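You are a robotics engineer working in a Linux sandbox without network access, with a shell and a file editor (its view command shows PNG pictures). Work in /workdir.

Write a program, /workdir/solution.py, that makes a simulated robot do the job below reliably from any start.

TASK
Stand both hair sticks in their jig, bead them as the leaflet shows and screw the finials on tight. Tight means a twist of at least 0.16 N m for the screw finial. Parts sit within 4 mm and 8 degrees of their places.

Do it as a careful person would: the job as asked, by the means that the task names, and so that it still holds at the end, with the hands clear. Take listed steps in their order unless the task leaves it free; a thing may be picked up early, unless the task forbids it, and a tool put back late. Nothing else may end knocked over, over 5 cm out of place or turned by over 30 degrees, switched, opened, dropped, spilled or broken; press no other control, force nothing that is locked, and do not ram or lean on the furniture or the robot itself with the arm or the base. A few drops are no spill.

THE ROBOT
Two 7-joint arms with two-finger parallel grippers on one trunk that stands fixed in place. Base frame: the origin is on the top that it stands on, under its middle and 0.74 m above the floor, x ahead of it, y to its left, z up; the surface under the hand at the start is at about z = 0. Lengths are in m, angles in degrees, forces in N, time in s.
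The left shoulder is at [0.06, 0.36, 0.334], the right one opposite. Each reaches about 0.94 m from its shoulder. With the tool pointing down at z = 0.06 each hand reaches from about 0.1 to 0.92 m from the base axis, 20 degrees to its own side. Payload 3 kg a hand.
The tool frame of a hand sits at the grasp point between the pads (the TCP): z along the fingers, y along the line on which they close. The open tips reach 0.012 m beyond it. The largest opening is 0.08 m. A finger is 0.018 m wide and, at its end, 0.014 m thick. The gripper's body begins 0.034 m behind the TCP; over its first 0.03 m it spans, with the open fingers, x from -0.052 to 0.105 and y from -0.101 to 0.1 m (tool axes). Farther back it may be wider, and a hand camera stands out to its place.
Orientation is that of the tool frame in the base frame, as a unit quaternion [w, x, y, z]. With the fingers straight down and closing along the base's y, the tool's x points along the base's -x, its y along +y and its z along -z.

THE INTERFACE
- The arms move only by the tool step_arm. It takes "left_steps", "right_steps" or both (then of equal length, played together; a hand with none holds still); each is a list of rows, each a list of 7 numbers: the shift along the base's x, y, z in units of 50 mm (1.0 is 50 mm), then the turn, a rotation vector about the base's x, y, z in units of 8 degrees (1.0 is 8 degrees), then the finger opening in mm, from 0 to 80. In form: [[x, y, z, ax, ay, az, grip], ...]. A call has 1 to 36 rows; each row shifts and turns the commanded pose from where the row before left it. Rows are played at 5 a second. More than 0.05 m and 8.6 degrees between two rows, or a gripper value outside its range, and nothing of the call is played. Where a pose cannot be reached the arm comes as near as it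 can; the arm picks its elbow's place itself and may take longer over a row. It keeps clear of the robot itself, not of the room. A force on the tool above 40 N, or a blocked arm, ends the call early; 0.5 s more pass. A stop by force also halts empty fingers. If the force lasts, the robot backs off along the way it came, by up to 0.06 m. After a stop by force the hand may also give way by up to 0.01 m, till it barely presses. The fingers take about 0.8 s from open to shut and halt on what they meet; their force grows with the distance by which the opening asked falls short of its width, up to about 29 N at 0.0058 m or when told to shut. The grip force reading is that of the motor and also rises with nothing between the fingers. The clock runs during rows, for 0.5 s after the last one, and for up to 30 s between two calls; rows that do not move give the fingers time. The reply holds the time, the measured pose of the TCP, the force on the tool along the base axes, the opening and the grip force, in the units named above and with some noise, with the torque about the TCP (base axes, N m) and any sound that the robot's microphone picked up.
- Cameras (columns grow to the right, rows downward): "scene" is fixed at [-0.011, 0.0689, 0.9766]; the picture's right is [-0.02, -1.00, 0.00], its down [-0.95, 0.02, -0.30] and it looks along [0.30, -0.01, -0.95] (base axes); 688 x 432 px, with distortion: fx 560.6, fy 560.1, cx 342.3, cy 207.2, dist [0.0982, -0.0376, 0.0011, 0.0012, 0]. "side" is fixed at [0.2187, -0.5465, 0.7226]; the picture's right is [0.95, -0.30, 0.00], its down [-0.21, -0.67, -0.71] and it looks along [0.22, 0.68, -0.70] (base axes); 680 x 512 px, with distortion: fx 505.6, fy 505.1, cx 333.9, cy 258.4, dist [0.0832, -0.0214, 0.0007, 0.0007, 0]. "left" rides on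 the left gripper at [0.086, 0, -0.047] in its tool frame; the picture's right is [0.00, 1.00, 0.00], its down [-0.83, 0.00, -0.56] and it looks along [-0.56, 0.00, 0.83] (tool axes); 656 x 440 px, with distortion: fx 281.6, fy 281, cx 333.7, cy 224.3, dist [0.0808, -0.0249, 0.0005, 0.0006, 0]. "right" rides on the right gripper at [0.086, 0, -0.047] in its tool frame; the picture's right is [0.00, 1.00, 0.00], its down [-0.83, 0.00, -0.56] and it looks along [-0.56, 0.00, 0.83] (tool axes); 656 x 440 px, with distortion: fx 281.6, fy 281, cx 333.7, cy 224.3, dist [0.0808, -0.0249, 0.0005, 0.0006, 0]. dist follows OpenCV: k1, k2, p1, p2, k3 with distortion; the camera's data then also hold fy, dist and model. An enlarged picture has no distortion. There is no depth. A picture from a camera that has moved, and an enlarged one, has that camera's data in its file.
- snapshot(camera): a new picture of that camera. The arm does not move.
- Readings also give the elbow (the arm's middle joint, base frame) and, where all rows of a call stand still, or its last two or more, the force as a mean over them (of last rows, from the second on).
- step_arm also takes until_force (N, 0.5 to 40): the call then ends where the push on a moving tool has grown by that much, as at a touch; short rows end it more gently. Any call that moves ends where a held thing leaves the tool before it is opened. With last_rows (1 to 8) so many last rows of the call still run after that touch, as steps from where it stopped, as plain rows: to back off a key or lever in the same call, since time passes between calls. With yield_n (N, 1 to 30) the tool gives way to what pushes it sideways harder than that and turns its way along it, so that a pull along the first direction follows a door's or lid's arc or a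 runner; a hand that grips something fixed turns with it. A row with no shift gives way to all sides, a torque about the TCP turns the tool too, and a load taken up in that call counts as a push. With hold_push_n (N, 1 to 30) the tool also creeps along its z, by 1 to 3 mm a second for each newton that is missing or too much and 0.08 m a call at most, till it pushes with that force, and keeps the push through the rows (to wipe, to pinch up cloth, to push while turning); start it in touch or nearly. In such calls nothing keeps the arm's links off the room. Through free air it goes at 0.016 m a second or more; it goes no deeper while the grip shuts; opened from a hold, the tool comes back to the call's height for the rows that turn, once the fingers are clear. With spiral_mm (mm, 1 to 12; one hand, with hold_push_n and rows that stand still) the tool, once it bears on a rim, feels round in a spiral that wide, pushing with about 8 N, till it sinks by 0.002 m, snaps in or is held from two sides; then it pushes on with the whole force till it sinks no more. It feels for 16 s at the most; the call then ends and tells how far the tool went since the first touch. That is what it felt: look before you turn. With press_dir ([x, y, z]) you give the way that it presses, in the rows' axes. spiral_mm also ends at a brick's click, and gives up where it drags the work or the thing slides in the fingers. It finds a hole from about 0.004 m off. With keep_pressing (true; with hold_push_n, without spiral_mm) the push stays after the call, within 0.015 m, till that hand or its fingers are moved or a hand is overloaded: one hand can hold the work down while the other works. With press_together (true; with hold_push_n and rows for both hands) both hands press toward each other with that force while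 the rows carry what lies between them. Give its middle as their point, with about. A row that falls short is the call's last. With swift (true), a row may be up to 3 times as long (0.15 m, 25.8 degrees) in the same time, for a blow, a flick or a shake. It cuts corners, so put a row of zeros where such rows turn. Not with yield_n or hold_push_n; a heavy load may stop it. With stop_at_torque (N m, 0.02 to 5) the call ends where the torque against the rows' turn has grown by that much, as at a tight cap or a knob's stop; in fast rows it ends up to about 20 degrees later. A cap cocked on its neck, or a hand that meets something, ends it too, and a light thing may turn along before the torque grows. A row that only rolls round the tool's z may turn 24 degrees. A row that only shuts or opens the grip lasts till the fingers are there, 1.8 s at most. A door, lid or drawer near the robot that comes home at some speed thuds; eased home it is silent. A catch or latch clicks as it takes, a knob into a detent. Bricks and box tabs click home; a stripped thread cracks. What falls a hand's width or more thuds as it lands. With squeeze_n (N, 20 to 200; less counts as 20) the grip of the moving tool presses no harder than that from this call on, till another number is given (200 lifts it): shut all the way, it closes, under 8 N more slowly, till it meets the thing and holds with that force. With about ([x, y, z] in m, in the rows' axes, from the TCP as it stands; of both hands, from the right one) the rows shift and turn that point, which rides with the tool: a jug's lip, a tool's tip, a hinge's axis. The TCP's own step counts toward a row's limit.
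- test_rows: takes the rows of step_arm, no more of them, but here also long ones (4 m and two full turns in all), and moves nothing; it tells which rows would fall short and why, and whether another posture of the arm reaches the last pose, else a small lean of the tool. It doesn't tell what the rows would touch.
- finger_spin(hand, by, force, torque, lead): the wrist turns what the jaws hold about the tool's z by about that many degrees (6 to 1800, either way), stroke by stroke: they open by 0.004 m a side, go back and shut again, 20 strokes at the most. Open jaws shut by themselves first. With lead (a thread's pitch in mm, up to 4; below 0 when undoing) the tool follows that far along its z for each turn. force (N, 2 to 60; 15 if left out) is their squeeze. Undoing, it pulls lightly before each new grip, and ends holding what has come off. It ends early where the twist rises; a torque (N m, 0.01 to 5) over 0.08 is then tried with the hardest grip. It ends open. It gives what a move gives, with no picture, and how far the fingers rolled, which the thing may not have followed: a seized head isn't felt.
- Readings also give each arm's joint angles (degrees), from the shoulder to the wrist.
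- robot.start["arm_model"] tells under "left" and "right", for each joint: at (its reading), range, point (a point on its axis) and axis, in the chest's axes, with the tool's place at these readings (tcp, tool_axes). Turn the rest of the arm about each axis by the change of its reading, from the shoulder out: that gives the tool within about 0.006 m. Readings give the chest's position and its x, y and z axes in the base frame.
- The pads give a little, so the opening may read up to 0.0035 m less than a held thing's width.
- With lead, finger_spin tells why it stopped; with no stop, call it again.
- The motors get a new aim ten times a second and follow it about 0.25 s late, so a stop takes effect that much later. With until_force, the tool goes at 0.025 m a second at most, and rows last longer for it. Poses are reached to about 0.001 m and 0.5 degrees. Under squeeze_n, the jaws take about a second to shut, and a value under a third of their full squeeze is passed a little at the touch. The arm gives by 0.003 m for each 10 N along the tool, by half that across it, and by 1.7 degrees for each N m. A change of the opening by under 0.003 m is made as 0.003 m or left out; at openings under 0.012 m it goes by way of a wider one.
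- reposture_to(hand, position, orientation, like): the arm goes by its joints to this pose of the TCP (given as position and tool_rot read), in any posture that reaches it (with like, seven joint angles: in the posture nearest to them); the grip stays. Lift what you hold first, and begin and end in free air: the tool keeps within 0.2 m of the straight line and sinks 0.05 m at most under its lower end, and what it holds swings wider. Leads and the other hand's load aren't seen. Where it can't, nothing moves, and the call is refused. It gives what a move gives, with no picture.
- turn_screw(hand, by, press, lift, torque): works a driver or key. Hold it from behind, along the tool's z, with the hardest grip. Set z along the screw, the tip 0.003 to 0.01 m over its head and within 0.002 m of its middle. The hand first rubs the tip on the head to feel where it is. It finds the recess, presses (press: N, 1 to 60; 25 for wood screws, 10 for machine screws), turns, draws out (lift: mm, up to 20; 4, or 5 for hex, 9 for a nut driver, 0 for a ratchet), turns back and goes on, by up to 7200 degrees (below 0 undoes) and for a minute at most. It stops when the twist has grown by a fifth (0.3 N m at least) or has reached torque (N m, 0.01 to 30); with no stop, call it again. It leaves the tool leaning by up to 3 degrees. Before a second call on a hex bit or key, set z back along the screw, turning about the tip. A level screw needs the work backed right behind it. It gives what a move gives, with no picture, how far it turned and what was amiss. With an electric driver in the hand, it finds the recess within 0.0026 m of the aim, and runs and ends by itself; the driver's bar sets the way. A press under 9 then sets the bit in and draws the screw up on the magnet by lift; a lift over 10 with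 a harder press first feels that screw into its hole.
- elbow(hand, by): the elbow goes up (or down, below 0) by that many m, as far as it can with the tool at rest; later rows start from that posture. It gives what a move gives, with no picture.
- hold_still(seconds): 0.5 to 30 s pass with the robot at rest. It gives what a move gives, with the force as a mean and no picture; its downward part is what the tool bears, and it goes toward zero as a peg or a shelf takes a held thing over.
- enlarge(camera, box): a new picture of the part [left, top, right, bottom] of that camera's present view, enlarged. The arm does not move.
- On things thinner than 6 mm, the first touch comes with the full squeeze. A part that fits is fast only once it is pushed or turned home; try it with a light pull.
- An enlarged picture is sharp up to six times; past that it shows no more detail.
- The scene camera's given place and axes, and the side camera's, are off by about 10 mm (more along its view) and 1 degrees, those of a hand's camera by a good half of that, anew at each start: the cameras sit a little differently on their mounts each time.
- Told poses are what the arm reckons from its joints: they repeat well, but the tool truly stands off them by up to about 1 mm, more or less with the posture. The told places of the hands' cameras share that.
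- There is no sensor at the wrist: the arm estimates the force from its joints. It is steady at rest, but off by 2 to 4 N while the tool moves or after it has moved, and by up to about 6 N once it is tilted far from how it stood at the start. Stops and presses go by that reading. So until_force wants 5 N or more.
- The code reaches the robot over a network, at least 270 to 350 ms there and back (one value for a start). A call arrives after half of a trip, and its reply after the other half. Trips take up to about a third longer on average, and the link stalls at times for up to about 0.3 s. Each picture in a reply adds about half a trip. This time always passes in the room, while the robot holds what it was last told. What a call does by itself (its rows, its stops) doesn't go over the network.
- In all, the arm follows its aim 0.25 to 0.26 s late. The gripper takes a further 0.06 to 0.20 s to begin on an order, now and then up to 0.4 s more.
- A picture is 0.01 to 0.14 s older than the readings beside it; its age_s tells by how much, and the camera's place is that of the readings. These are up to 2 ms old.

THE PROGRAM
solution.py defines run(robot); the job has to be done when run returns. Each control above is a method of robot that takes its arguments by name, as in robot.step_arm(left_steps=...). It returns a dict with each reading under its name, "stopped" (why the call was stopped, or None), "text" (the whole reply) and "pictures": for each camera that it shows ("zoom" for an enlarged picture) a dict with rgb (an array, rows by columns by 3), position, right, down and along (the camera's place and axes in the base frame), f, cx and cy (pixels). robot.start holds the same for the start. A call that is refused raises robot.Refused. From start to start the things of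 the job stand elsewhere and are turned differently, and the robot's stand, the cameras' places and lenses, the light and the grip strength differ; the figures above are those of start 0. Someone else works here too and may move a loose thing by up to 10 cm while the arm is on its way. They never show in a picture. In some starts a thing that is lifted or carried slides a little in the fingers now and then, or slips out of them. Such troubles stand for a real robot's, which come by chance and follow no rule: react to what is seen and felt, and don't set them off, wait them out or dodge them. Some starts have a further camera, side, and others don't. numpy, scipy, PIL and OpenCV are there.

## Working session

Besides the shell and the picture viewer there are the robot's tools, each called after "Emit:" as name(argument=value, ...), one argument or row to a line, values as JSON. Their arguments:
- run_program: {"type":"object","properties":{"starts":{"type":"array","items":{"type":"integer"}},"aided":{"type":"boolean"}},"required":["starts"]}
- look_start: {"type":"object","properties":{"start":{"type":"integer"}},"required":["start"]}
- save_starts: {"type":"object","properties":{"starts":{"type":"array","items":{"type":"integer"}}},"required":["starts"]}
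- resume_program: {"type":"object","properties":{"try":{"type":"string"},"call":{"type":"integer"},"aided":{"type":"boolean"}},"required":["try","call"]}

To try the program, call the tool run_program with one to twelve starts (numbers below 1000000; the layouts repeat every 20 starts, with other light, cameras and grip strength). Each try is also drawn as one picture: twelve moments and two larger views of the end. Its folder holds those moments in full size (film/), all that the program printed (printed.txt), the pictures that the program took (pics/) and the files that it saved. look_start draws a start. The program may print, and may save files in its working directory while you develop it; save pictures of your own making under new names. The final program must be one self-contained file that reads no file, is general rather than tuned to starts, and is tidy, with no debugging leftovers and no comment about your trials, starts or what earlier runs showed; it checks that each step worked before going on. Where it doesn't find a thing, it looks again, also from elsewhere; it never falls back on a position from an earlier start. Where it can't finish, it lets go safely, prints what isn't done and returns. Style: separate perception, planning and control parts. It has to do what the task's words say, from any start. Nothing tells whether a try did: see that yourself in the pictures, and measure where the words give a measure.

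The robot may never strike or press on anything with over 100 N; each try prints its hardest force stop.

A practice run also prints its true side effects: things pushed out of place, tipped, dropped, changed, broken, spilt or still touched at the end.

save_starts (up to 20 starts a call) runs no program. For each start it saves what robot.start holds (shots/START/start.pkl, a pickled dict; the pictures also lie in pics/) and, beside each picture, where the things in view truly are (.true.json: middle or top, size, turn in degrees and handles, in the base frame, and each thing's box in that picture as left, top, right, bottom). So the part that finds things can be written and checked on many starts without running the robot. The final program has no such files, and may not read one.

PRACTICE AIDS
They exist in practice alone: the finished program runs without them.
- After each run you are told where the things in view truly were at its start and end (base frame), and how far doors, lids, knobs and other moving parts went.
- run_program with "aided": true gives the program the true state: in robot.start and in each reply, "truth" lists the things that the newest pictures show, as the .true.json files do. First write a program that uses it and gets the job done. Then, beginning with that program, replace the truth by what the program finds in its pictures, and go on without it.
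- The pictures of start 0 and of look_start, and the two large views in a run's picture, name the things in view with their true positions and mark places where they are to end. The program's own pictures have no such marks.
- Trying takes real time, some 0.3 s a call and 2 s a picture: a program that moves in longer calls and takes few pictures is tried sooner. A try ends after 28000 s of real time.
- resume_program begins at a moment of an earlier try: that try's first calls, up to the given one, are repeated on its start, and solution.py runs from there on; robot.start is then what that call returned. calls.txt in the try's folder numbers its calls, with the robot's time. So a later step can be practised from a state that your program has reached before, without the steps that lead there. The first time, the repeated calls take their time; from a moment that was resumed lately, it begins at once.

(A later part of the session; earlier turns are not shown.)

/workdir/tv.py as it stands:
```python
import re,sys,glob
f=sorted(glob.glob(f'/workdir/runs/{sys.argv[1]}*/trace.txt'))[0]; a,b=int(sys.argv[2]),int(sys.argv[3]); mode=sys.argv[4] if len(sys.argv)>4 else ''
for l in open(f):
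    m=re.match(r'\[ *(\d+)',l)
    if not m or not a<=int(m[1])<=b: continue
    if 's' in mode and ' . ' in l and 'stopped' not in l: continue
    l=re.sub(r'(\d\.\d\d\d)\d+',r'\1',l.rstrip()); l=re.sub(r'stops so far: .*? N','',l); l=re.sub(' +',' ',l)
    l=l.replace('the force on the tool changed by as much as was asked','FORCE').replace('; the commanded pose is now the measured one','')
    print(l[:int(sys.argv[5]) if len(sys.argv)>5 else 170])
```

```bash
cd /workdir; cat src/b_geometry.py src/d_view.py src/f_fit.py src/g_shapes.py src/ga_eye.py
```

```text
# ======================================================================================
# Geometry
# ======================================================================================

EX, EY, UP = np.eye(3)
ORIGIN = np.zeros(3)
MM = 0.001


def unit(v):
    v = np.asarray(v, float)
    return v / np.linalg.norm(v, axis=-1, keepdims=True)


def turn(axis, degrees):
    return Rotation.from_rotvec(unit(axis) * np.radians(degrees)).as_matrix()


def rotvec(rot):
    return Rotation.from_matrix(rot).as_rotvec()


def angle_between(a, b):
    return float(np.degrees(np.arccos(np.clip(unit(a) @ unit(b), -1, 1))))


def turn_onto(a, b):
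    """The smallest rotation that takes direction a to direction b."""
    axis = np.cross(unit(a), unit(b))
    return turn(axis, angle_between(a, b)) if np.linalg.norm(axis) > 1e-9 else np.eye(3)


def wrap(degrees, period=360.0):
    return (degrees + period / 2) % period - period / 2


class Pose:
    """A rigid transform; `a @ b` chains two poses, `a(points)` moves points."""

    def __init__(self, p=(0, 0, 0), rot=None):
        self.p = np.array(p, float)
        self.rot = np.eye(3) if rot is None else np.array(rot, float)

    @staticmethod
    def flat(x, y, yaw, z=0.0):
        return Pose((x, y, z), turn(UP, yaw))

    @staticmethod
    def small(twist):
        """From a shift in mm and a rotation vector in degrees."""
        twist = np.asarray(twist, float)
        return Pose(twist[:3] * MM, Rotation.from_rotvec(np.radians(twist[3:])).as_matrix())

    def __matmul__(self, other):
        return Pose(self.p + self.rot @ other.p, self.rot @ other.rot)

    def __call__(self, points):
        return np.asarray(points, float) @ self.rot.T + self.p

    def inverse(self):
        return Pose(-self.rot.T @ self.p, self.rot.T)

    def shifted(self, step):
        return Pose(self.p + step, self.rot)

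    def turned(self, rot, about=None):
        about = self.p if about is None else about
        return Pose(about + rot @ (self.p - about), rot @ self.rot)

    def toward(self, other, share):
        spin = Rotation.from_rotvec(share * rotvec(other.rot @ self.rot.T)).as_matrix()
        return Pose(self.p + share * (other.p - self.p), spin @ self.rot)

    def gap(self, other):
        """Distance in m and angle in degrees to another pose."""
        return (float(np.linalg.norm(other.p - self.p)),
                float(np.degrees(np.linalg.norm(rotvec(other.rot @ self.rot.T)))))

    @property
    def twist(self):
        """The shift in mm and the rotation vector in degrees."""
        return np.r_[self.p / MM, np.degrees(rotvec(self.rot))]

    @property
    def x(self):
        return self.rot[:, 0]

    @property
    def y(self):
        return self.rot[:, 1]

    @property
    def z(self):
        return self.rot[:, 2]

    @property
    def yaw(self):
        return float(np.degrees(np.arctan2(self.rot[1, 0], self.rot[0, 0])))


def orthonormal(columns):
    u, _, vt = np.linalg.svd(np.array(columns, float).T)
    return u @ vt


# ======================================================================================
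# Perception: pictures
# ======================================================================================

class View:
    """A picture with its lens and the pose of its camera (x right, y down, z along).

    A hand camera's view also has the tool's pose, and boxes in the tool's frame that hide things.
    """

    def __init__(self, picture):
        self.rgb = np.asarray(picture["rgb"])
        self.height, self.width = self.rgb.shape[:2]
        self.pose = Pose(picture["position"],
                         orthonormal([picture["right"], picture["down"], picture["along"]]))
        self.tool, self.boxes = Pose(), np.zeros((0, 2, 3))
        self.f = np.array([picture["f"], picture.get("fy", picture["f"])], float)
        self.centre = np.array([picture["cx"], picture["cy"]], float)
        self.dist = np.array(picture.get("dist", np.zeros(5)), float)
        self.smooth = cv2.GaussianBlur(self.rgb.astype(np.float32), (0, 0), 0.8)

    def from_tool(self):
        """The same view with the tool's frame as its world."""
        view = copy.copy(self)
        view.pose, view.tool = self.tool.inverse() @ self.pose, Pose()
        return view

    @cached_property
    def logs(self):
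        """Log colours, balanced on the grey of the table."""
        logs = np.log(self.smooth + 8)
        tint = (logs - logs[..., 1:2])[::4, ::4].reshape(-1, 3)
        grey = tint[abs(tint).max(1) < 0.18]
        return logs - (np.median(grey, 0) if len(grey) > 0.05 * len(tint) else 0)

    @cached_property
    def light(self):
        return np.ascontiguousarray(self.logs[..., 1])

    @cached_property
    def chroma(self):
        """Log red over green and log blue over green."""
        return np.ascontiguousarray(self.logs[..., ::2] - self.logs[..., 1:2])

    @cached_property
    def warm(self):
        red, blue = self.chroma.transpose(2, 0, 1)
        return np.clip((red - blue - 0.18) / 0.2, 0, 1)

    @cached_property
    def unlike_wood(self):
        return np.clip(np.linalg.norm(self.chroma - np.float32(COLOURS["wood"]), axis=-1) / 0.5, 0, 1)

    @cached_property
    def thin(self):
        """0 to 1: how much a pixel differs from its surroundings, as those of a stick do."""
        return np.clip(np.linalg.norm(self.logs - cv2.GaussianBlur(self.logs, (0, 0), 8), axis=-1) / 0.5, 0, 1)

    def slopes(self, blur):
        """The products xx, xy and yy of the colours' slopes, at a blur given in pixels."""
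        blur = max(blur, 1.0)
        soft = cv2.GaussianBlur(self.smooth, (0, 0), blur)
        dx, dy = (cv2.Sobel(soft, -1, *order) * (blur / 3.2) for order in ((1, 0), (0, 1)))
        return np.float32(np.stack([(dx * dx).sum(-1), (dx * dy).sum(-1), (dy * dy).sum(-1)], -1))

    def hides(self, points):
        """Which points lie behind the hand."""
        eye, local = self.tool.inverse()(self.pose.p), self.tool.inverse()(points)
        cuts = (self.boxes - eye) / (local - eye + 1e-12)[:, None, None]
        enter, leave = cuts.min(2).max(-1), cuts.max(2).min(-1)
        return ((enter < leave) & (enter < 1) & (leave > 0)).any(-1)

    def project(self, points):
        local = self.pose.inverse()(points)
        depth = np.maximum(local[..., 2], 1e-4)
        x, y = local[..., 0] / depth, local[..., 1] / depth
        k1, k2, p1, p2, k3 = self.dist
        r2 = np.minimum(x * x + y * y, 2.5)
        radial = 1 + r2 * (k1 + r2 * (k2 + r2 * k3))
        bent = np.stack([x * radial + 2 * p1 * x * y + p2 * (r2 + 2 * x * x),
                         y * radial + p1 * (r2 + 2 * y * y) + 2 * p2 * x * y], -1)
        return bent * self.f + self.centre

    def rays(self, pixels):
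        pixels = np.asarray(pixels, float)
        plain = ((pixels - self.centre) / self.f).reshape(-1, 1, 2)
        plain = cv2.undistortPoints(plain, np.eye(3), self.dist).reshape(pixels.shape)
        return unit(np.concatenate([plain, np.ones(plain.shape[:-1] + (1,))], -1) @ self.pose.rot.T)

    def at_height(self, pixels, z):
        rays = self.rays(pixels)
        return self.pose.p + rays * ((z - self.pose.p[2]) / rays[..., 2:])

    def inside(self, pixels, margin=0):
        return ((pixels[..., 0] >= margin) & (pixels[..., 0] <= self.width - 1 - margin)
                & (pixels[..., 1] >= margin) & (pixels[..., 1] <= self.height - 1 - margin))

    def scale(self, point):
        """Pixels per metre at a point."""
        return self.f[0] / max(float((np.asarray(point) - self.pose.p) @ self.pose.z), 1e-3)


def sample(image, pixels):
    """Bilinear values of an image at an array of pixel positions."""
    flat = np.asarray(pixels, np.float32).reshape(-1, 2)
    pad = -len(flat) % 1024
    grid = np.concatenate([flat, np.zeros((pad, 2), np.float32)]).reshape(-1, 1024, 2)
    values = cv2.remap(image, grid, None, cv2.INTER_LINEAR, borderMode=cv2.BORDER_REPLICATE)
    values = values.reshape((-1,) + image.shape[2:])[:len(flat)]
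    return values.reshape(pixels.shape[:-1] + image.shape[2:])


# ======================================================================================
# Perception: fitting the outline of a known shape to the edges in pictures
# ======================================================================================

@dataclass
class Fit:
    """A shape's pose, and the share of its outline that lies on edges."""
    pose: Pose
    support: float


def outline_in(view, shape, pose):
    """The points and tangents (shape frame) of the part of a shape's outline that a view shows."""
    points, tangents = shape.outline(pose.inverse()(view.pose.p))
    placed = pose(points)
    shown = view.inside(view.project(placed), 4) & ~view.hides(placed)
    return points[shown], tangents[shown]


def pixels_and_normals(view, points, tangents):
    pixels = view.project(points)
    along = view.project(points + 1e-4 * tangents) - pixels
    return pixels, unit(along[..., ::-1] * (1, -1) + 1e-9)


def nearest_edges(view, pixels, normals, reach):
    """For each pixel: how far along its normal a clear edge lies, and whether there is one."""
    step = 0.5
    offsets = np.arange(-reach - 1, reach + 1 + step / 2, step)
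    lines = pixels[:, None] + offsets[:, None] * normals[:, None]
    along = (normals[:, ::-1] * (1, -1))[:, None]
    colours = np.mean([sample(view.smooth, lines + shift * along) for shift in (-1.5, 0, 1.5)], 0)
    slope = np.linalg.norm(colours[:, 2:] - colours[:, :-2], axis=-1) / (2 * step)
    before, here, after = slope[:, :-2], slope[:, 1:-1], slope[:, 2:]
    offsets = offsets[2:-2]
    peaks = here * ((here > before) & (here >= after))
    pick = np.arange(len(pixels)), np.argmax(peaks * np.exp(-0.5 * (offsets / reach) ** 2), 1)
    bend = np.minimum(before[pick] - 2 * here[pick] + after[pick], -1e-6)
    return offsets[pick[1]] + step * np.clip(0.5 * (before[pick] - after[pick]) / bend, -1, 1), peaks[pick] > 3.0


def nudged(pose, twist, pivot):
    """A pose moved along and turned about its own axes, which pass through the pivot."""
    move = Pose.small(twist)
    return pose @ move.shifted(pivot - move.rot @ pivot)


def fit_outline(sightings, guess, spread, pivot=ORIGIN, reaches=(8, 5, 3, 2)):
    """Moves a shape till its outline lies on the edges of all views.

    `sightings` pairs each view with the shape as it shows there. `spread` tells how far the pose
    may be from the guess: mm along and degrees about the shape's own axes.
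    """
    stiffness = np.diag(1 / np.maximum(spread, 1e-3) ** 2)
    twist = np.zeros(6)
    support = 0.0
    for reach in reaches:
        pose = nudged(guess, twist, pivot)
        matches, count = [], 0
        for view, shape in sightings:
            points, tangents = outline_in(view, shape, pose)
            if len(points):
                pixels, normals = pixels_and_normals(view, pose(points), tangents @ pose.rot.T)
                offsets, clear = nearest_edges(view, pixels, normals, reach)
                matches.append((view, points[clear], (pixels + offsets[:, None] * normals)[clear], normals[clear]))
                count += len(points)
        if sum(len(match[1]) for match in matches) < 8:
            return Fit(guess, 0.0)

        def misses(tried):
            moved = nudged(guess, tried, pivot)
            return np.concatenate([((view.project(moved(points)) - edges) * normals).sum(1)
                                   for view, points, edges, normals in matches])

        for _ in range(3):
            now = misses(twist)
            jacobian = np.stack([(misses(twist + 1e-3 * axis) - now) / 1e-3 for axis in np.eye(6)], 1)
            weighted = jacobian.T / (1 + (now / max(0.5, reach / 4)) ** 2)
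            twist = twist - np.linalg.solve(weighted @ jacobian + stiffness, weighted @ now + stiffness @ twist)
        support = np.sum(abs(misses(twist)) < 1.2) / count
    return Fit(nudged(guess, twist, pivot), float(support))


def grid(*spans):
    """All twists (mm, degrees) on a grid; each span is (axis, half range, step)."""
    axes = [np.linspace(-half, half, 2 * int(np.ceil(half / step)) + 1) for _, half, step in spans]
    twists = np.zeros((int(np.prod([len(axis) for axis in axes])), 6))
    twists[:, [span[0] for span in spans]] = np.stack(np.meshgrid(*axes), -1).reshape(len(twists), -1)
    return twists


def scan(sightings, guess, twists, blur, pivot=ORIGIN):
    """The pose, among small moves of the guess, whose outline meets the most edges."""
    rots = guess.rot @ Rotation.from_rotvec(np.radians(twists[:, 3:])).as_matrix()
    places = guess(twists[:, :3] * MM + pivot) - rots @ pivot
    scores = np.zeros(len(twists))
    for view, shape in sightings:
        points, tangents = outline_in(view, shape, guess)
        if not len(points):
            continue
        every = len(points) // 160 + 1
        points, tangents = points[::every], tangents[::every]
        slopes = view.slopes(blur * MM * view.scale(guess(points.mean(0))))
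        for part in np.array_split(np.arange(len(twists)), len(twists) // 3000 + 1):
            moved = points @ rots[part].transpose(0, 2, 1) + places[part, None]
            pixels, normals = pixels_and_normals(view, moved, tangents @ rots[part].transpose(0, 2, 1))
            xx, xy, yy = np.moveaxis(sample(slopes, pixels), -1, 0)
            across = xx * normals[..., 0] ** 2 + 2 * xy * normals[..., 0] * normals[..., 1] + yy * normals[..., 1] ** 2
            clear = np.sqrt(np.maximum(across, 0)) - np.sqrt(np.maximum(xx + yy - across, 0))
            scores[part] += (np.maximum(clear, 0) / (abs(clear) + 20) * view.inside(pixels)).sum(1)
    return nudged(guess, twists[np.argmax(scores)], pivot)


# ======================================================================================
# Perception: the shapes that are fitted
# ======================================================================================

class Wire:
    """Straight edges, given in mm by their two ends, that show from wherever they are looked at."""

    def __init__(self, edges, step=0.8):
        points, tangents = [], []
        for first, last in np.array(edges, float):
            count = int(np.linalg.norm(last - first) / step) + 1
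            points += list(np.linspace(first, last, 2 * count + 1)[1::2] * MM)
            tangents += [unit(last - first)] * count
        self.points, self.tangents = np.array(points), np.array(tangents)

    def outline(self, eye):
        return self.points, self.tangents


class Solid:
    """A body made of convex pieces, each given in mm by points on its surface."""

    def __init__(self, *pieces, step=1.0, wire=None):
        self.pieces = [np.array(piece, float) * MM for piece in pieces]
        self.step, self.wire = step * MM, wire

    def outline(self, eye):
        facing = turn_onto(np.concatenate(self.pieces).mean(0) - eye, UP)

        def flattened(points):
            local = (points - eye) @ facing.T
            return np.float32(1000 * local[:, :2] / np.maximum(local[:, 2:], 1e-3))

        loops = [piece[cv2.convexHull(flattened(piece), returnPoints=False)[:, 0]] for piece in self.pieces]
        found = [self.wire.outline(eye)] if self.wire else []
        for loop in loops:
            sides = np.roll(loop, -1, 0) - loop
            lengths = np.linalg.norm(sides, axis=1)
            marks = np.arange(self.step / 2, lengths.sum(), self.step)
            side = np.searchsorted(np.cumsum(lengths), marks)
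            tangents = unit(sides[side])
            points = loop[side] + tangents * (marks - np.cumsum(lengths)[side] + lengths[side])[:, None]
            free = np.ones(len(points), bool)
            for other in loops:
                if other is not loop:
                    border = flattened(other)
                    free &= [cv2.pointPolygonTest(border, tuple(map(float, spot)), True) < -2
                             for spot in flattened(points)]
            found.append((points[free], tangents[free]))
        return tuple(np.concatenate(column) for column in zip(*found))


def turned(profile, sides=72):
    """Points on a surface of revolution, from (height, radius) pairs."""
    angles = np.linspace(0, 2 * np.pi, sides, endpoint=False)
    return [(radius * np.cos(a), radius * np.sin(a), z) for z, radius in profile for a in angles]


# The edges of a finger's dark pad that the hand camera sees; y counts outward from its face.
PAD_EDGES = np.array([[(6.67, 1.05, 10.23), (7.29, 8.02, 9.93)], [(8.80, 9.44, -5.46), (8.69, 9.51, 6.53)],
                      [(-8.75, 1.00, -6.48), (-8.81, 7.01, -6.60)], [(-8.85, 0.06, -5.84), (-8.76, -0.03, -0.54)],
                      [(-8.92, 0.04, 5.00), (-8.70, 0.04, 7.49)], [(-6.04, 0.08, 10.93), (-3.07, 0.06, 11.19)]])


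def pads(opening, fingers=(-1, 1)):
    """The pads in the tool's frame, at an opening in mm."""
    return Wire(np.concatenate([(PAD_EDGES + (0, opening / 2, 0)) * (1, finger, 1) for finger in fingers]))


def hand_boxes(opening):
    """Corners (tool frame) of boxes round the parts of the hand that can hide things from its camera."""
    half = opening / 2
    finger = [((-9, half + 0.5, -7), (9, half + 15, 11.5)), ((-10.5, half + 7, -40), (10.5, half + 27, -6))]
    boxes = [np.array(box) * (1, side, 1) for box in finger for side in (-1, 1)]
    return np.array(boxes + [((-31, -100, -90), (31, 100, -38))]) * MM


def ring(height, radius, sides=36):
    corners = np.array(turned([(height, radius)], sides))
    return list(zip(corners, np.roll(corners, -1, 0)))


def rectangle(x, length, width, z, corner=0.0):
    """The four sides of a level rectangle, each cut short by `corner` at its ends."""
    a, b = length / 2, width / 2
    return ([[(x - a + corner, y, z), (x + a - corner, y, z)] for y in (-b, b)]
            + [[(x + end, corner - b, z), (x + end, b - corner, z)] for end in (-a, a)])


def blade_section(height, width):
    corner = np.array([(np.cos(a), np.sin(a)) for a in np.radians([0, 30, 60, 90])]) * 0.6
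    return [(i * (width / 2 - 0.6 + x), j * (1.9 + y), height) for x, y in corner for i in (-1, 1) for j in (-1, 1)]


def bead_shape(height, waist, end, round_sides=False):
    """A bead standing on its foot: radius at its waist and at its ends, and the rims of its top."""
    levels = np.linspace(-1, 1, 21)
    radii = np.sqrt(waist ** 2 - (levels * height / 2) ** 2) if round_sides else waist - (waist - end) * levels ** 2
    rims = ring(height, 3.46) + ([] if round_sides else ring(height, end))
    return Solid(turned(zip((levels + 1) * height / 2, radii)), step=0.5, wire=Wire(rims))


def rod_shape(length):
    """The free end of a rod, from its tip down."""
    return Solid(turned([(-length / MM, 2.0), (-1.2, 2.0), (0, 1.0)], 32), step=0.3, wire=Wire(ring(0, 1.0, 18)))


BLADE = blade_section(0, 3.0) + blade_section(14, 7.8) + blade_section(109, 7.8)
COLLAR = turned([(109, 4.5), (112, 5.75), (115, 6.0)], 48)
ROD = turned([(115, 2.0), (182.8, 2.0), (184, 1.0)], 32)
STICK_SHAPE = Solid(BLADE, COLLAR, ROD)
STOOD_SHAPE = Solid(blade_section(56, 7.8) + blade_section(109, 7.8), COLLAR, ROD)
BLADE_SHAPE = Solid(BLADE, COLLAR, step=0.7)
JIG_SHAPE = Wire(rectangle(0, 149.55, 55.7, 0, 3) + rectangle(-40, 9.37, 6.3, 0, 1) + rectangle(40, 9.37, 6.3, 0, 1), 1.5)
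SLOT_SHAPE = Wire(rectangle(0, 9.37, 6.3, 0, 1), 0.3)
PART_SHAPES = {"round bead": bead_shape(15, 8.98, 4.97, round_sides=True),
               "barrel bead": bead_shape(16.1, 7.5, 6.0),
               "spacer bead": bead_shape(8.1, 7.98, 6.2),
               "finial": Solid(turned([(0, 6.5), (3, 9.5), (13, 9.5), (19, 5.0)], 12), step=0.5,
                               wire=Wire(ring(19, 5.0, 12)))}


# ======================================================================================
# Perception: a hand's camera
# ======================================================================================

TOLD_MOUNT = Pose((0.0858, 0, -0.0474), turn(EY, -34.22) @ turn(UP, 90))


class Eye:
    """Takes a hand camera's pictures and places them by where the camera truly sits on the hand."""

    def __init__(self, robot, hand):
        self.robot, self.hand = robot, hand
        self.lens = View(robot.start["pictures"][hand.side])
        self.offset = self.lens.pose.p - (hand.pose @ TOLD_MOUNT).p
        self.mount = TOLD_MOUNT
        self.calibrated = False

    def placed(self, picture):
        view = View(picture)
        view.tool = view.pose.shifted(-self.offset) @ TOLD_MOUNT.inverse()
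        view.pose = view.tool @ self.mount
        view.boxes = hand_boxes(self.hand.opening)
        return view

    def look(self):
        return self.placed(self.robot.snapshot(camera=self.hand.side)["pictures"][self.hand.side])

    def zoom(self, points, margin=0.0):
        """An enlarged picture that holds the given points and a margin round them."""
        self.lens.pose = self.hand.pose @ self.mount
        corners = np.array(list(itertools.product((-margin, margin), repeat=3)))
        pixels = self.lens.project((np.atleast_2d(points)[:, None] + corners).reshape(-1, 3))
        size = np.array([self.lens.width, self.lens.height], float)
        pixels = np.clip(pixels, 0, size)
        half = size * np.clip((np.ptp(pixels, axis=0) / size).max(), 1 / 6, 1) / 2
        middle = np.clip((pixels.min(0) + pixels.max(0)) / 2, half, size - half)
        box = [int(round(v)) for v in (*(middle - half), *(middle + half))]
        return self.placed(self.robot.enlarge(camera=self.hand.side, box=box)["pictures"]["zoom"])

    def sight_pads(self, view, fingers):
        view = view.from_tool()
        view.boxes = view.boxes[:0]
        return view, pads(min(self.hand.opening, 80.0), fingers)

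    def find_pads(self):
        """Roughly places the camera on the hand, by both pads in one picture."""
        self.mount = TOLD_MOUNT
        sightings = [self.sight_pads(self.zoom(self.hand.pose(pads(self.hand.opening).points), 14 * MM), (-1, 1))]
        rough = scan(sightings, Pose(), grid((0, 16, 1.3), (1, 16, 1.3), (2, 16, 1.3)), blur=0.7)
        fit = fit_outline(sightings, rough, (3, 3, 3, 0.3, 0.3, 0.3), reaches=(5, 3, 2))
        self.mount = fit.pose.inverse() @ self.mount

    def study_pads(self):
        """A close picture of each pad."""
        return [self.sight_pads(self.zoom(self.hand.pose(pads(self.hand.opening, [finger]).points), 4 * MM), [finger])
                for finger in (-1, 1)]

    def settle_mount(self, sightings):
        """Finely places the camera on the hand, by close pictures of the pads at several openings."""
        fit = fit_outline(sightings, Pose(), (3, 3, 3, 1.5, 1.5, 1.5), reaches=(14, 9, 5, 3, 2))
        self.mount = fit.pose.inverse() @ self.mount
        self.calibrated = fit.support > 0.8
        return fit
```

```bash
cd /workdir; grep -B2 -A2 REFUSED runs/018_start4*/trace.txt | cut -c1-330 | head -40; grep -c REFUSED runs/017*/trace.txt
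```

```text
[ 71  118.0] to_take_part teal round bead  way left cost 2.28 n 2 p (184.4 -248.2 66.5) z [ 0.  0. -1.] j [  66.   36.   13.  111.  -13.   35. -183.] 0.9s
[ 72  120.6]  . l repo _drops/take_part (311.1 -125.8 155.6) g29.6 F [0.2, 0.7, -0.7] Mz -0.09 gf 0.1 j [52, 15, 10, 127, -8, 38, -187]
[ 72  120.6] REFUSED reposture_to it found no way there; nothing moved [65.96082479171439, 35.94390082538618, 12.593401326216561, 110.52327295873111, -12.931434015486492, 34.89505030555894, -183.13823417908276] [0.18443608814663245, -0.24823299638152027, 0.06650750061978024]
[ 73  122.2]  . l repo _drops/take_part (312.9 -143.3 123.3) g29.6 F [-2.2, 0.6, -0.5] Mz -0.12 gf 0.0 j [54, 24, 11, 118, -11, 47, -189]
[ 73  122.2] REFUSED reposture_to it found no way there; nothing moved [65.96082479171439, 35.94390082538618, 12.593401326216561, 110.52327295873111, -12.931434015486492, 34.89505030555894, -183.13823417908276] [0.18443608814663245, -0.24823299638152027, 0.06650750061978024]
[ 74  123.8]  . l repo _drops/take_part (406.0 -141.7 116.0) g29.6 F [-1.6, 0.0, 0.4] Mz 0.03 gf 0.0 j [52, 28, 5, 113, -18, 41, -183]
[ 74  123.8] REFUSED reposture_to it found no way there; nothing moved [65.96082479171439, 35.94390082538618, 12.593401326216561, 110.52327295873111, -12.931434015486492, 34.89505030555894, -183.13823417908276] [0.18443608814663245, -0.24823299638152027, 0.06650750061978024]
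[ 75  125.7]  . l repo _drops/take_part (323.7 -190.8 137.9) g29.6 F [-0.7, 0.1, -0.8] Mz -0.03 gf 0.0 j [56, 28, 9, 109, -8, 49, -187]
[ 75  125.7] REFUSED reposture_to it found no way there; nothing moved [65.96082479171439, 35.94390082538618, 12.593401326216561, 110.52327295873111, -12.931434015486492, 34.89505030555894, -183.13823417908276] [0.18443608814663245, -0.24823299638152027, 0.06650750061978024]
[ 76  127.4]  . l repo _drops/take_part (311.1 -223.8 181.1) g29.6 F [-0.4, 0.4, -0.5] Mz -0.08 gf 0.1 j [54, 24, 13, 112, -2, 40, -184]
[ 76  127.4] REFUSED reposture_to it found no way there; nothing moved [65.96082479171439, 35.94390082538618, 12.593401326216561, 110.52327295873111, -12.931434015486492, 34.89505030555894, -183.13823417908276] [0.18443608814663245, -0.24823299638152027, 0.06650750061978024]
[ 77  128.9]  . l repo _drops/take_part (305.1 -276.7 219.9) g29.6 F [0.3, 0.3, -1.5] Mz -0.03 gf 0.1 j [59, 25, 11, 105, -6, 39, -189]
[ 77  128.9] REFUSED reposture_to it found no way there; nothing moved [65.96082479171439, 35.94390082538618, 12.593401326216561, 110.52327295873111, -12.931434015486492, 34.89505030555894, -183.13823417908276] [0.18443608814663245, -0.24823299638152027, 0.06650750061978024]
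[ 77  128.9] PRINT the left arm finds no way there
[ 78  131.6]  . l step clear_hands/back_off (305.0 -276.6 269.8) g29.6 F [0.8, -0.2, -1.3] Mz -0.1 gf 0.2
--
[116  205.9] to_take_part red round bead  way left cost 1.51 n 2 p (121.4 -169.6 66.5) z [ 0.  0. -1.] j [ 60.  27.  21. 129. -21.  27.  68.] 0.8s
[117  208.4]  . l repo _drops/take_part (266.5 -93.2 192.0) g30.4 F [-1.0, -0.4, 0.0] Mz -0.12 gf 0.1 j [69, 4, -1, 136, -14, 41, 78]
[117  208.4] REFUSED reposture_to it found no way there; nothing moved [59.9390718632238, 26.903534392029353, 21.380216743047615, 129.37904168015066, -21.34280262267869, 26.95571796181492, 68.37301288752892] [0.1214177666286854, -0.16955655321119964, 0.06649288042268425]
[118  210.1]  . l repo _drops/take_part (294.0 -108.5 199.6) g30.4 F [-0.9, -0.6, -1.0] Mz 0.06 gf 0.1 j [66, 5, -2, 136, -17, 35, 62]
[118  210.1] REFUSED reposture_to it found no way there; nothing moved [59.9390718632238, 26.903534392029357, 21.380216743047615, 129.37904168015066, -21.34280262267869, 26.95571796181492, 68.37301288752892] [0.1214177666286854, -0.16955655321119964, 0.06649288042268425]
[119  211.9]  . l repo _drops/take_part (248.0 -85.8 177.9) g30.4 F [-0.8, -0.7, 0.5] Mz -0.02 gf 0.1 j [68, 7, 1, 134, -13, 48, 64]
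[119  211.9] REFUSED reposture_to it found no way there; nothing moved [59.9390718632238, 26.903534392029357, 21.380216743047615, 129.37904168015066, -21.34280262267869, 26.95571796181492, 68.37301288752892] [0.1214177666286854, -0.16955655321119964, 0.06649288042268425]
[120  213.6]  . l repo _drops/take_part (229.0 -110.4 184.9) g30.4 F [0.2, 0.3, -0.4] Mz -0.03 gf 0.2 j [60, 5, 12, 136, -11, 39, 59]
[120  213.6] REFUSED reposture_to it found no way there; nothing moved [59.9390718632238, 26.903534392029357, 21.380216743047615, 129.37904168015066, -21.34280262267869, 26.95571796181492, 68.37301288752892] [0.1214177666286854, -0.16955655321119964, 0.06649288042268425]
[121  215.4]  . l repo _drops/take_part (285.3 -195.9 193.2) g30.4 F [-0.7, -0.7, -1.5] Mz -0.09 gf 0.1 j [56, 15, 13, 125, -25, 30, 78]
[121  215.4] REFUSED reposture_to it found no way there; nothing moved [59.9390718632238, 26.903534392029357, 21.380216743047615, 129.37904168015066, -21.34280262267869, 26.95571796181492, 68.37301288752892] [0.1214177666286854, -0.16955655321119964, 0.06649288042268425]
[122  217.0]  . l repo _drops/take_part (274.6 -192.0 191.0) g30.4 F [1.4, -0.8, -0.5] Mz -0.16 gf 0.0 j [64, 14, 6, 128, -28, 26, 70]
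[122  217.0] REFUSED reposture_to it found no way there; nothing moved [59.9390718632238, 26.903534392029357, 21.380216743047615, 129.37904168015066, -21.34280262267869, 26.95571796181492, 68.37301288752892] [0.1214177666286854, -0.16955655321119964, 0.06649288042268425]
[122  217.0] PRINT the left arm finds no way there
[123  220.0]  . l step clear_hands/back_off (274.6 -191.9 269.4) g30.4 F [-0.2, -0.4, -2.0] Mz -0.12 gf 0.1
--
[141  255.6] to_take_part gold finial  way left cost 2.20 n 2 p (153.7 -208.6 65.7) z [-0.21  0.   -0.98] j [ 63.  32.  16. 119.   6.  33.  71.] 3.3s
[142  260.8]  . l repo _drops/take_part (278.1 -94.8 154.0) g29.6 F [0.1, 0.9, 0.8] Mz 0.01 gf 0.1 j [57, 10, 6, 135, 2, 37, 31]
[142  260.8] REFUSED reposture_to it found no way there; nothing moved [62.64421234404567, 31.720364444141453, 15.954884057934343, 118.99738885969997, 6.121628376943458, 33.27220865304947, 71.29490169453129] [0.1537314433006098, -0.20858963790885926, 0.06573473533844951]
[143  262.6]  . l repo _drops/take_part (201.8 -161.2 155.3) g29.6 F [-1.2, 0.8, 0.0] Mz -0.23 gf 0.1 j [59, 14, 15, 131, 1, 33, 49]
[143  262.6] REFUSED reposture_to it found no way there; nothing moved [62.64421234404567, 31.720364444141445, 15.954884057934342, 118.99738885969997, 6.121628376943458, 33.27220865304947, 71.29490169453129] [0.1537314433006098, -0.20858963790885926, 0.06573473533844951]
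[144  264.4]  . l repo _drops/take_part (172.3 -124.9 93.8) g29.6 F [-0.2, 0.4, 0.2] Mz -0.07 gf 0.1 j [56, 19, 18, 136, 11, 30, 48]
[144  264.4] REFUSED reposture_to it found no way there; nothing moved [62.64421234404567, 31.72036444414145, 15.954884057934342, 118.99738885969997, 6.121628376943458, 33.27220865304947, 71.29490169453129] [0.1537314433006098, -0.20858963790885926, 0.06573473533844951]
[145  266.2]  . l repo _drops/take_part (243.4 -165.9 87.2) g29.6 F [-0.5, 1.6, -1.0] Mz 0.02 gf 0.1 j [67, 24, 3, 126, 8, 29, 57]
runs/017_start20/trace.txt:26
runs/017_start21/trace.txt:0
runs/017_start23/trace.txt:0
runs/017_start25/trace.txt:2
runs/017_start26/trace.txt:7
runs/017_start28/trace.txt:0
runs/017_start30/trace.txt:0
runs/017_start33/trace.txt:0
```

```bash
cd /workdir; cat tmp/w.py; for r in 016_start2 017_start20 017_start25 017_start26; do echo == $r; grep -B1 REFUSED runs/$r/trace.txt | sed -E 's/([0-9]\.[0-9]{2})[0-9]+/\1/g' | cut -c1-200 | head -8; done; cat runs/017_start26/calls.txt | sed -n 20,22p | cut -c1-300
```

```text
from dev import *
import time
JX=pickle.load(open('/workdir/tmp/jigxy.pkl','rb'))
def setup(s):
    st=load_start(s); pl=Planner(st); b=Bench(pl.room); L=true_layout(s)
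    b.place('jig',Pose.flat(*JX[s][:2],90,JIG_HEIGHT))
    for n in('leaflet','board','rest'): b.place(n,L[n])
    rd=dict(st)
    for side in SIDES: rd[side+'_joint angles']=Planner.RESTING.copy()
    b.sticks=[]
    for t in truth(s):
        if t['name']=='hair stick':
            f=Pose.flat(*t['centre'][:2],t['yaw']-90,0.0253)
            b.sticks.append(f@Pose((-0.092,0,0),np.array([EY,UP,EX]).T))
    return pl,b,Ways(pl,b,rd),rd
def d(w): return None if w is None else f'{w.side} {w.cost:.2f} p {np.round(w.poses[-1].p,3)} z {np.round(w.poses[0].z,2)}'
== 016_start2
[156  255.6] to_thread right  way right cost 1.76 n 4 p (306.2 -72.1 233.5) z [ 0. -0. -1.] j [121. -59. -70. 152. -58.  72.  33.] 0.3s
[157  255.6] REFUSED reposture_to it found no way there; nothing moved
== 017_start20
[ 83  132.6] to_stand right  way right cost 0.45 n 4 p (289.4 120.4 229.2) z [-0.84 -0.21 -0.5 ] j [  52.   33.   -1.   92.   33.  106. -149.] 0.1s
[ 83  132.6] REFUSED reposture_to it found no way there; nothing moved [66.80, 21.38, -9.80, 95.47, -79.87, 22.32, -95.44] [0.46, 0.29, 0.40]
[ 83  132.6] REFUSED reposture_to it found no way there; nothing moved [66.31, 23.52, -9.97, 92.37, -81.90, 19.75, -96.44] [0.47, 0.30, 0.40]
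[ 83  132.6] REFUSED reposture_to it found no way there; nothing moved [69.22, 21.87, -11.83, 98.58, -82.76, 20.13, -107.05] [0.44, 0.29, 0.36]
[ 83  132.6] REFUSED reposture_to it found no way there; nothing moved [73.01, 23.91, -16.23, 97.57, -78.69, 25.01, -102.58] [0.46, 0.28, 0.35]
[ 83  132.6] REFUSED reposture_to it found no way there; nothing moved [66.93, 25.36, -8.09, 96.36, -82.32, 25.82, -100.61] [0.45, 0.29, 0.33]
[ 83  132.6] REFUSED reposture_to it found no way there; nothing moved [68.94, 21.42, -12.55, 95.23, -86.62, 21.68, -91.56] [0.46, 0.29, 0.40]
--
== 017_start25
[349  610.5] to_thread right  way right cost 1.40 n 4 p (222.3 92.4 230.2) z [ 0.  0. -1.] j [  71.   -3.   -1.  139.   -0.   44. -140.] 0.3s
[349  610.5] REFUSED reposture_to it found no way there; nothing moved [58.89, -15.62, -38.35, 95.50, -103.86, 5.33, -147.89] [0.62, -0.15, 0.80]
[349  610.5] REFUSED reposture_to it found no way there; nothing moved [30.56, -15.87, -35.84, 139.74, -109.63, 8.77, -131.19] [0.59, -0.35, 0.35]
== 017_start26
[151  259.8] to_thread left  way left cost 3.00 n 4 p (297.3 499.5 228.7) z [-0.18 -0.11 -0.98] j [-96. -75.  66. 160.  54.  92. -48.] 0.2s
[151  259.8] REFUSED reposture_to it found no way there; nothing moved [-68.87, -16.40, 68.95, 143.37, 115.17, 10.79, -7.19] [0.56, 0.42, 0.26]
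--
[201  356.8] to_thread left  way left cost 2.86 n 4 p (297.1 499.2 231.3) z [-0.18 -0.1  -0.98] j [ 34. -73. -65. 161. -52.  90.  46.] 0.3s
[201  356.8] REFUSED reposture_to it found no way there; nothing moved [30.52, -19.70, -23.03, 157.08, -114.61, 15.59, -68.66] [0.48, 0.25, 0.25]
[201  356.8] REFUSED reposture_to it found no way there; nothing moved [31.92, -18.01, -19.01, 155.25, -119.21, 11.27, -79.96] [0.46, 0.20, 0.25]
[201  356.8] REFUSED reposture_to it found no way there; nothing moved [32.67, -14.08, -23.25, 155.22, -118.85, 4.95, -81.24] [0.45, 0.21, 0.22]
[201  356.8] REFUSED reposture_to it found no way there; nothing moved [34.32, -16.32, -18.36, 152.88, -117.17, 12.15, -76.19] [0.47, 0.18, 0.26]
20 25.8 s enlarge
21 26.3 s enlarge
22 26.9 s snapshot
```

```bash
cd /workdir; python3 tv.py 017_start20 72 83 x 200 | grep -v REFUSED | tail -16; python3 tv.py 017_start25 340 352 x 200 | grep -v REFUSED; ls runs/017_start20; ls shots; cat exp/e8.py | head -30
```

```text
[ 72 114.0] . r step take_stick/set_grip (316.3 39.4 214.7) g23.9 F [1.0, -1.2, 0.5] Mz -0.23
[ 73 116.0] . r repo travel/follow (420.2 95.9 149.5) g23.9 F [0.9, -2.1, -0.5] Mz -0.09
[ 74 118.0] . r repo travel/follow (419.3 277.4 186.5) g23.9 F [2.0, 2.2, 0.5] Mz 0.16
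[ 75 120.1] . r repo travel/follow (341.8 344.3 190.3) g23.9 F [1.3, 1.8, 2.3] Mz 0.32
[ 76 122.1] . r repo travel/follow (248.0 266.0 120.4) g23.9 F [2.2, 1.0, 2.7] Mz 0.28
[ 77 123.1] . r step stand_stick/take_stick (248.0 266.0 120.4) g23.9 F [2.3, 1.8, 1.7] Mz 0.31
[ 78 123.1] find [78] sup 0.78 p (214.4 400.3 24.1) z [ 0.25 -0.968 -0.002] yaw 14.5 0.1s
[ 79 125.3] . r step stand_stick/take_stick (247.6 266.6 55.4) g23.9 F [2.0, 0.5, 0.2] Mz 0.41
[ 80 127.4] . r step stand_stick/take_stick (247.8 266.4 30.0) g23.9 F [1.7, 1.4, 1.3] Mz 0.39
[ 81 129.0] . r step take/set_grip (247.8 266.5 30.1) g3.0 F [1.8, 1.4, 1.5] Mz 0.39
[ 82 130.8] . r step stand_stick/take_stick (247.7 266.5 45.1) g3.0 F [1.4, 2.5, 1.7] Mz 0.34
[ 83 132.6] . r step stand_stick/take_stick (247.3 266.4 145.9) g3.0 F [1.8, 2.5, 1.7] Mz 0.22
[ 83 132.6] to_stand right way right cost 0.45 n 4 p (289.4 120.4 229.2) z [-0.84 -0.21 -0.5 ] j [ 52. 33. -1. 92. 33. 106. -149.] 0.1s
[ 83 132.6] PRINT Trouble at 'stand the left stick': the right arm finds no way there
[340 589.6] find_part red round bead [340] sup 0.86 p (234.5 70.4 165.4) z [0. 0. 1.] yaw 0.0 0.1s
[340 589.6] ===== thread a gold spacer bead on the left stick
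[340 589.6] to_take_part gold spacer bead way right cost 2.65 n 2 p (295.5 -167.9 65.5) z [ 0. 0. -1.] j [ 71. 23. -41. 145. -139. -23. -156.] 1.1s
[341 595.3] . r repo travel/follow (400.5 -11.2 412.1) g29.6 F [-0.9, -1.0, 1.1] Mz -0.12
[342 599.0] . r repo travel/follow (549.5 -384.0 603.7) g29.6 F [0.7, -0.5, 0.9] Mz -0.13
[343 600.9] . r repo travel/follow (538.9 -130.6 313.3) g29.6 F [-1.1, -0.2, -0.7] Mz 0.09
[344 602.8] . r repo travel/follow (295.3 -167.7 66.1) g29.6 F [-0.7, -2.9, -0.2] Mz -0.13
[345 603.9] . r step thread_bead/take_part (295.7 -167.5 66.1) g29.6 F [-0.7, -2.7, -0.1] Mz -0.12
[346 603.9] find_part gold spacer bead [346] sup 0.97 p (295.5 -167.8 20.9) z [-0. 0. 1.] yaw 0.0 0.1s
[347 606.9] . r step thread_bead/take_part (295.3 -167.7 30.8) g29.6 F [0.4, -0.6, -0.1] Mz -0.07
[348 608.5] . r step take/set_grip (295.3 -167.7 30.9) g14.8 F [0.4, -0.6, -0.1] Mz -0.07
[349 610.5] . r step thread_bead/take_part (295.0 -168.3 103.0) g14.8 F [-0.6, -1.5, 0.2] Mz -0.21
[349 610.5] to_thread right way right cost 1.40 n 4 p (222.3 92.4 230.2) z [ 0. 0. -1.] j [ 71. -3. -1. 139. -0. 44. -140.] 0.3s
[350 617.2] . r repo travel/follow (486.3 -172.3 193.7) g14.8 F [-1.1, -1.9, -1.0] Mz -0.06
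[351 619.7] . r repo travel/follow (499.1 -388.7 267.4) g14.8 F [-0.5, -1.2, 0.4] Mz -0.15
[352 621.8] . r repo travel/follow (391.1 -89.4 531.1) g14.8 F [0.5, -1.1, 0.6] Mz -0.15
calls.txt
data.pkl
film
film.png
pics
printed.txt
solution.py
trace.txt
0
1
10
11
12
13
14
15
16
17
18
19
2
3
4
5
6
7
8
9
def _refusals(job):
    hand=job.hands['right']; job.hands['left'].park(); hand.park(); job.bench.room.solids.pop('unseen')
    def to(q):
        pose=hand.arm.tool(q); x,y,z,w=Rotation.from_matrix(pose.rot).as_quat().tolist()
        try: hand.call('reposture_to',hand='right',position=pose.p.tolist(),orientation=[w,x,y,z],like=[float(v) for v in q])
        except Trouble: return 'REF'
        return 'ok%.0f'%abs(hand.joints-q).max()
    base=np.array([20,-20,0,115,0,0,-80.])
    for q6 in (40,25,10,0,-15):
        out=[]
        for q5 in (0,-30,-60,-75,-90,-105,-120,-135):
            q=base.copy(); q[4],q[5]=q5,q6; out.append(to(q))
        print('q6',q6,out)
        for q5 in (-90,-45,0): to(np.array([20,-20,0,115,q5,45,-80.]))
    A=np.array([40,5,-10,94,-135,-20,-80.]); B=np.array([20,0,-1,92,33,106,-149.])
    for q in ([30,-10,0,100,0,-25,-80],[35,0,-5,100,-70,-25,-80],A): print(to(np.array(q,float)),end=' ')
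    for sh in (.05,.1,.2,.3,.4,.5,.7,1):
        r=to(A+sh*(B-A)); print('share',sh,r,'back',to(A))
def _drops(job,seed):
    rnd=np.random.default_rng(seed); job.prepare(); b=job.bench
    for n in SLOTS: b.tips[n]=b.slot(n).shifted(UP*0.129)
    def drop(hand,share,z):
        a=hand.aim; hand.reach(Pose((*a.p[:2],max(z,a.p[2])),a.rot)); a=hand.aim
        goal=b.places['jig'].p+np.r_[rnd.uniform(0.03,0.1),rnd.uniform(-.04,.04),0]; goal[2]=a.p[2]
        rows=hand.rows([Pose(goal,a.rot)],stride=0.03); k=int(share*len(rows))
        rows=[r[:6]+[0 if i<k else 40] for i,r in enumerate(rows)]
        r=hand.play(rows); hand.aim=hand.pose; hand.release(30); _log('DROP',_f(a.p),share,_f(hand.pose.p))
    for part in [p for _,p in BEADING]+[FINIAL,FINIAL]:
        try: drop(job.take_part(part,'right'),rnd.uniform(0,.7),rnd.uniform(.2,.3))
        except Trouble as t: print(t); job.clear_hands()
```

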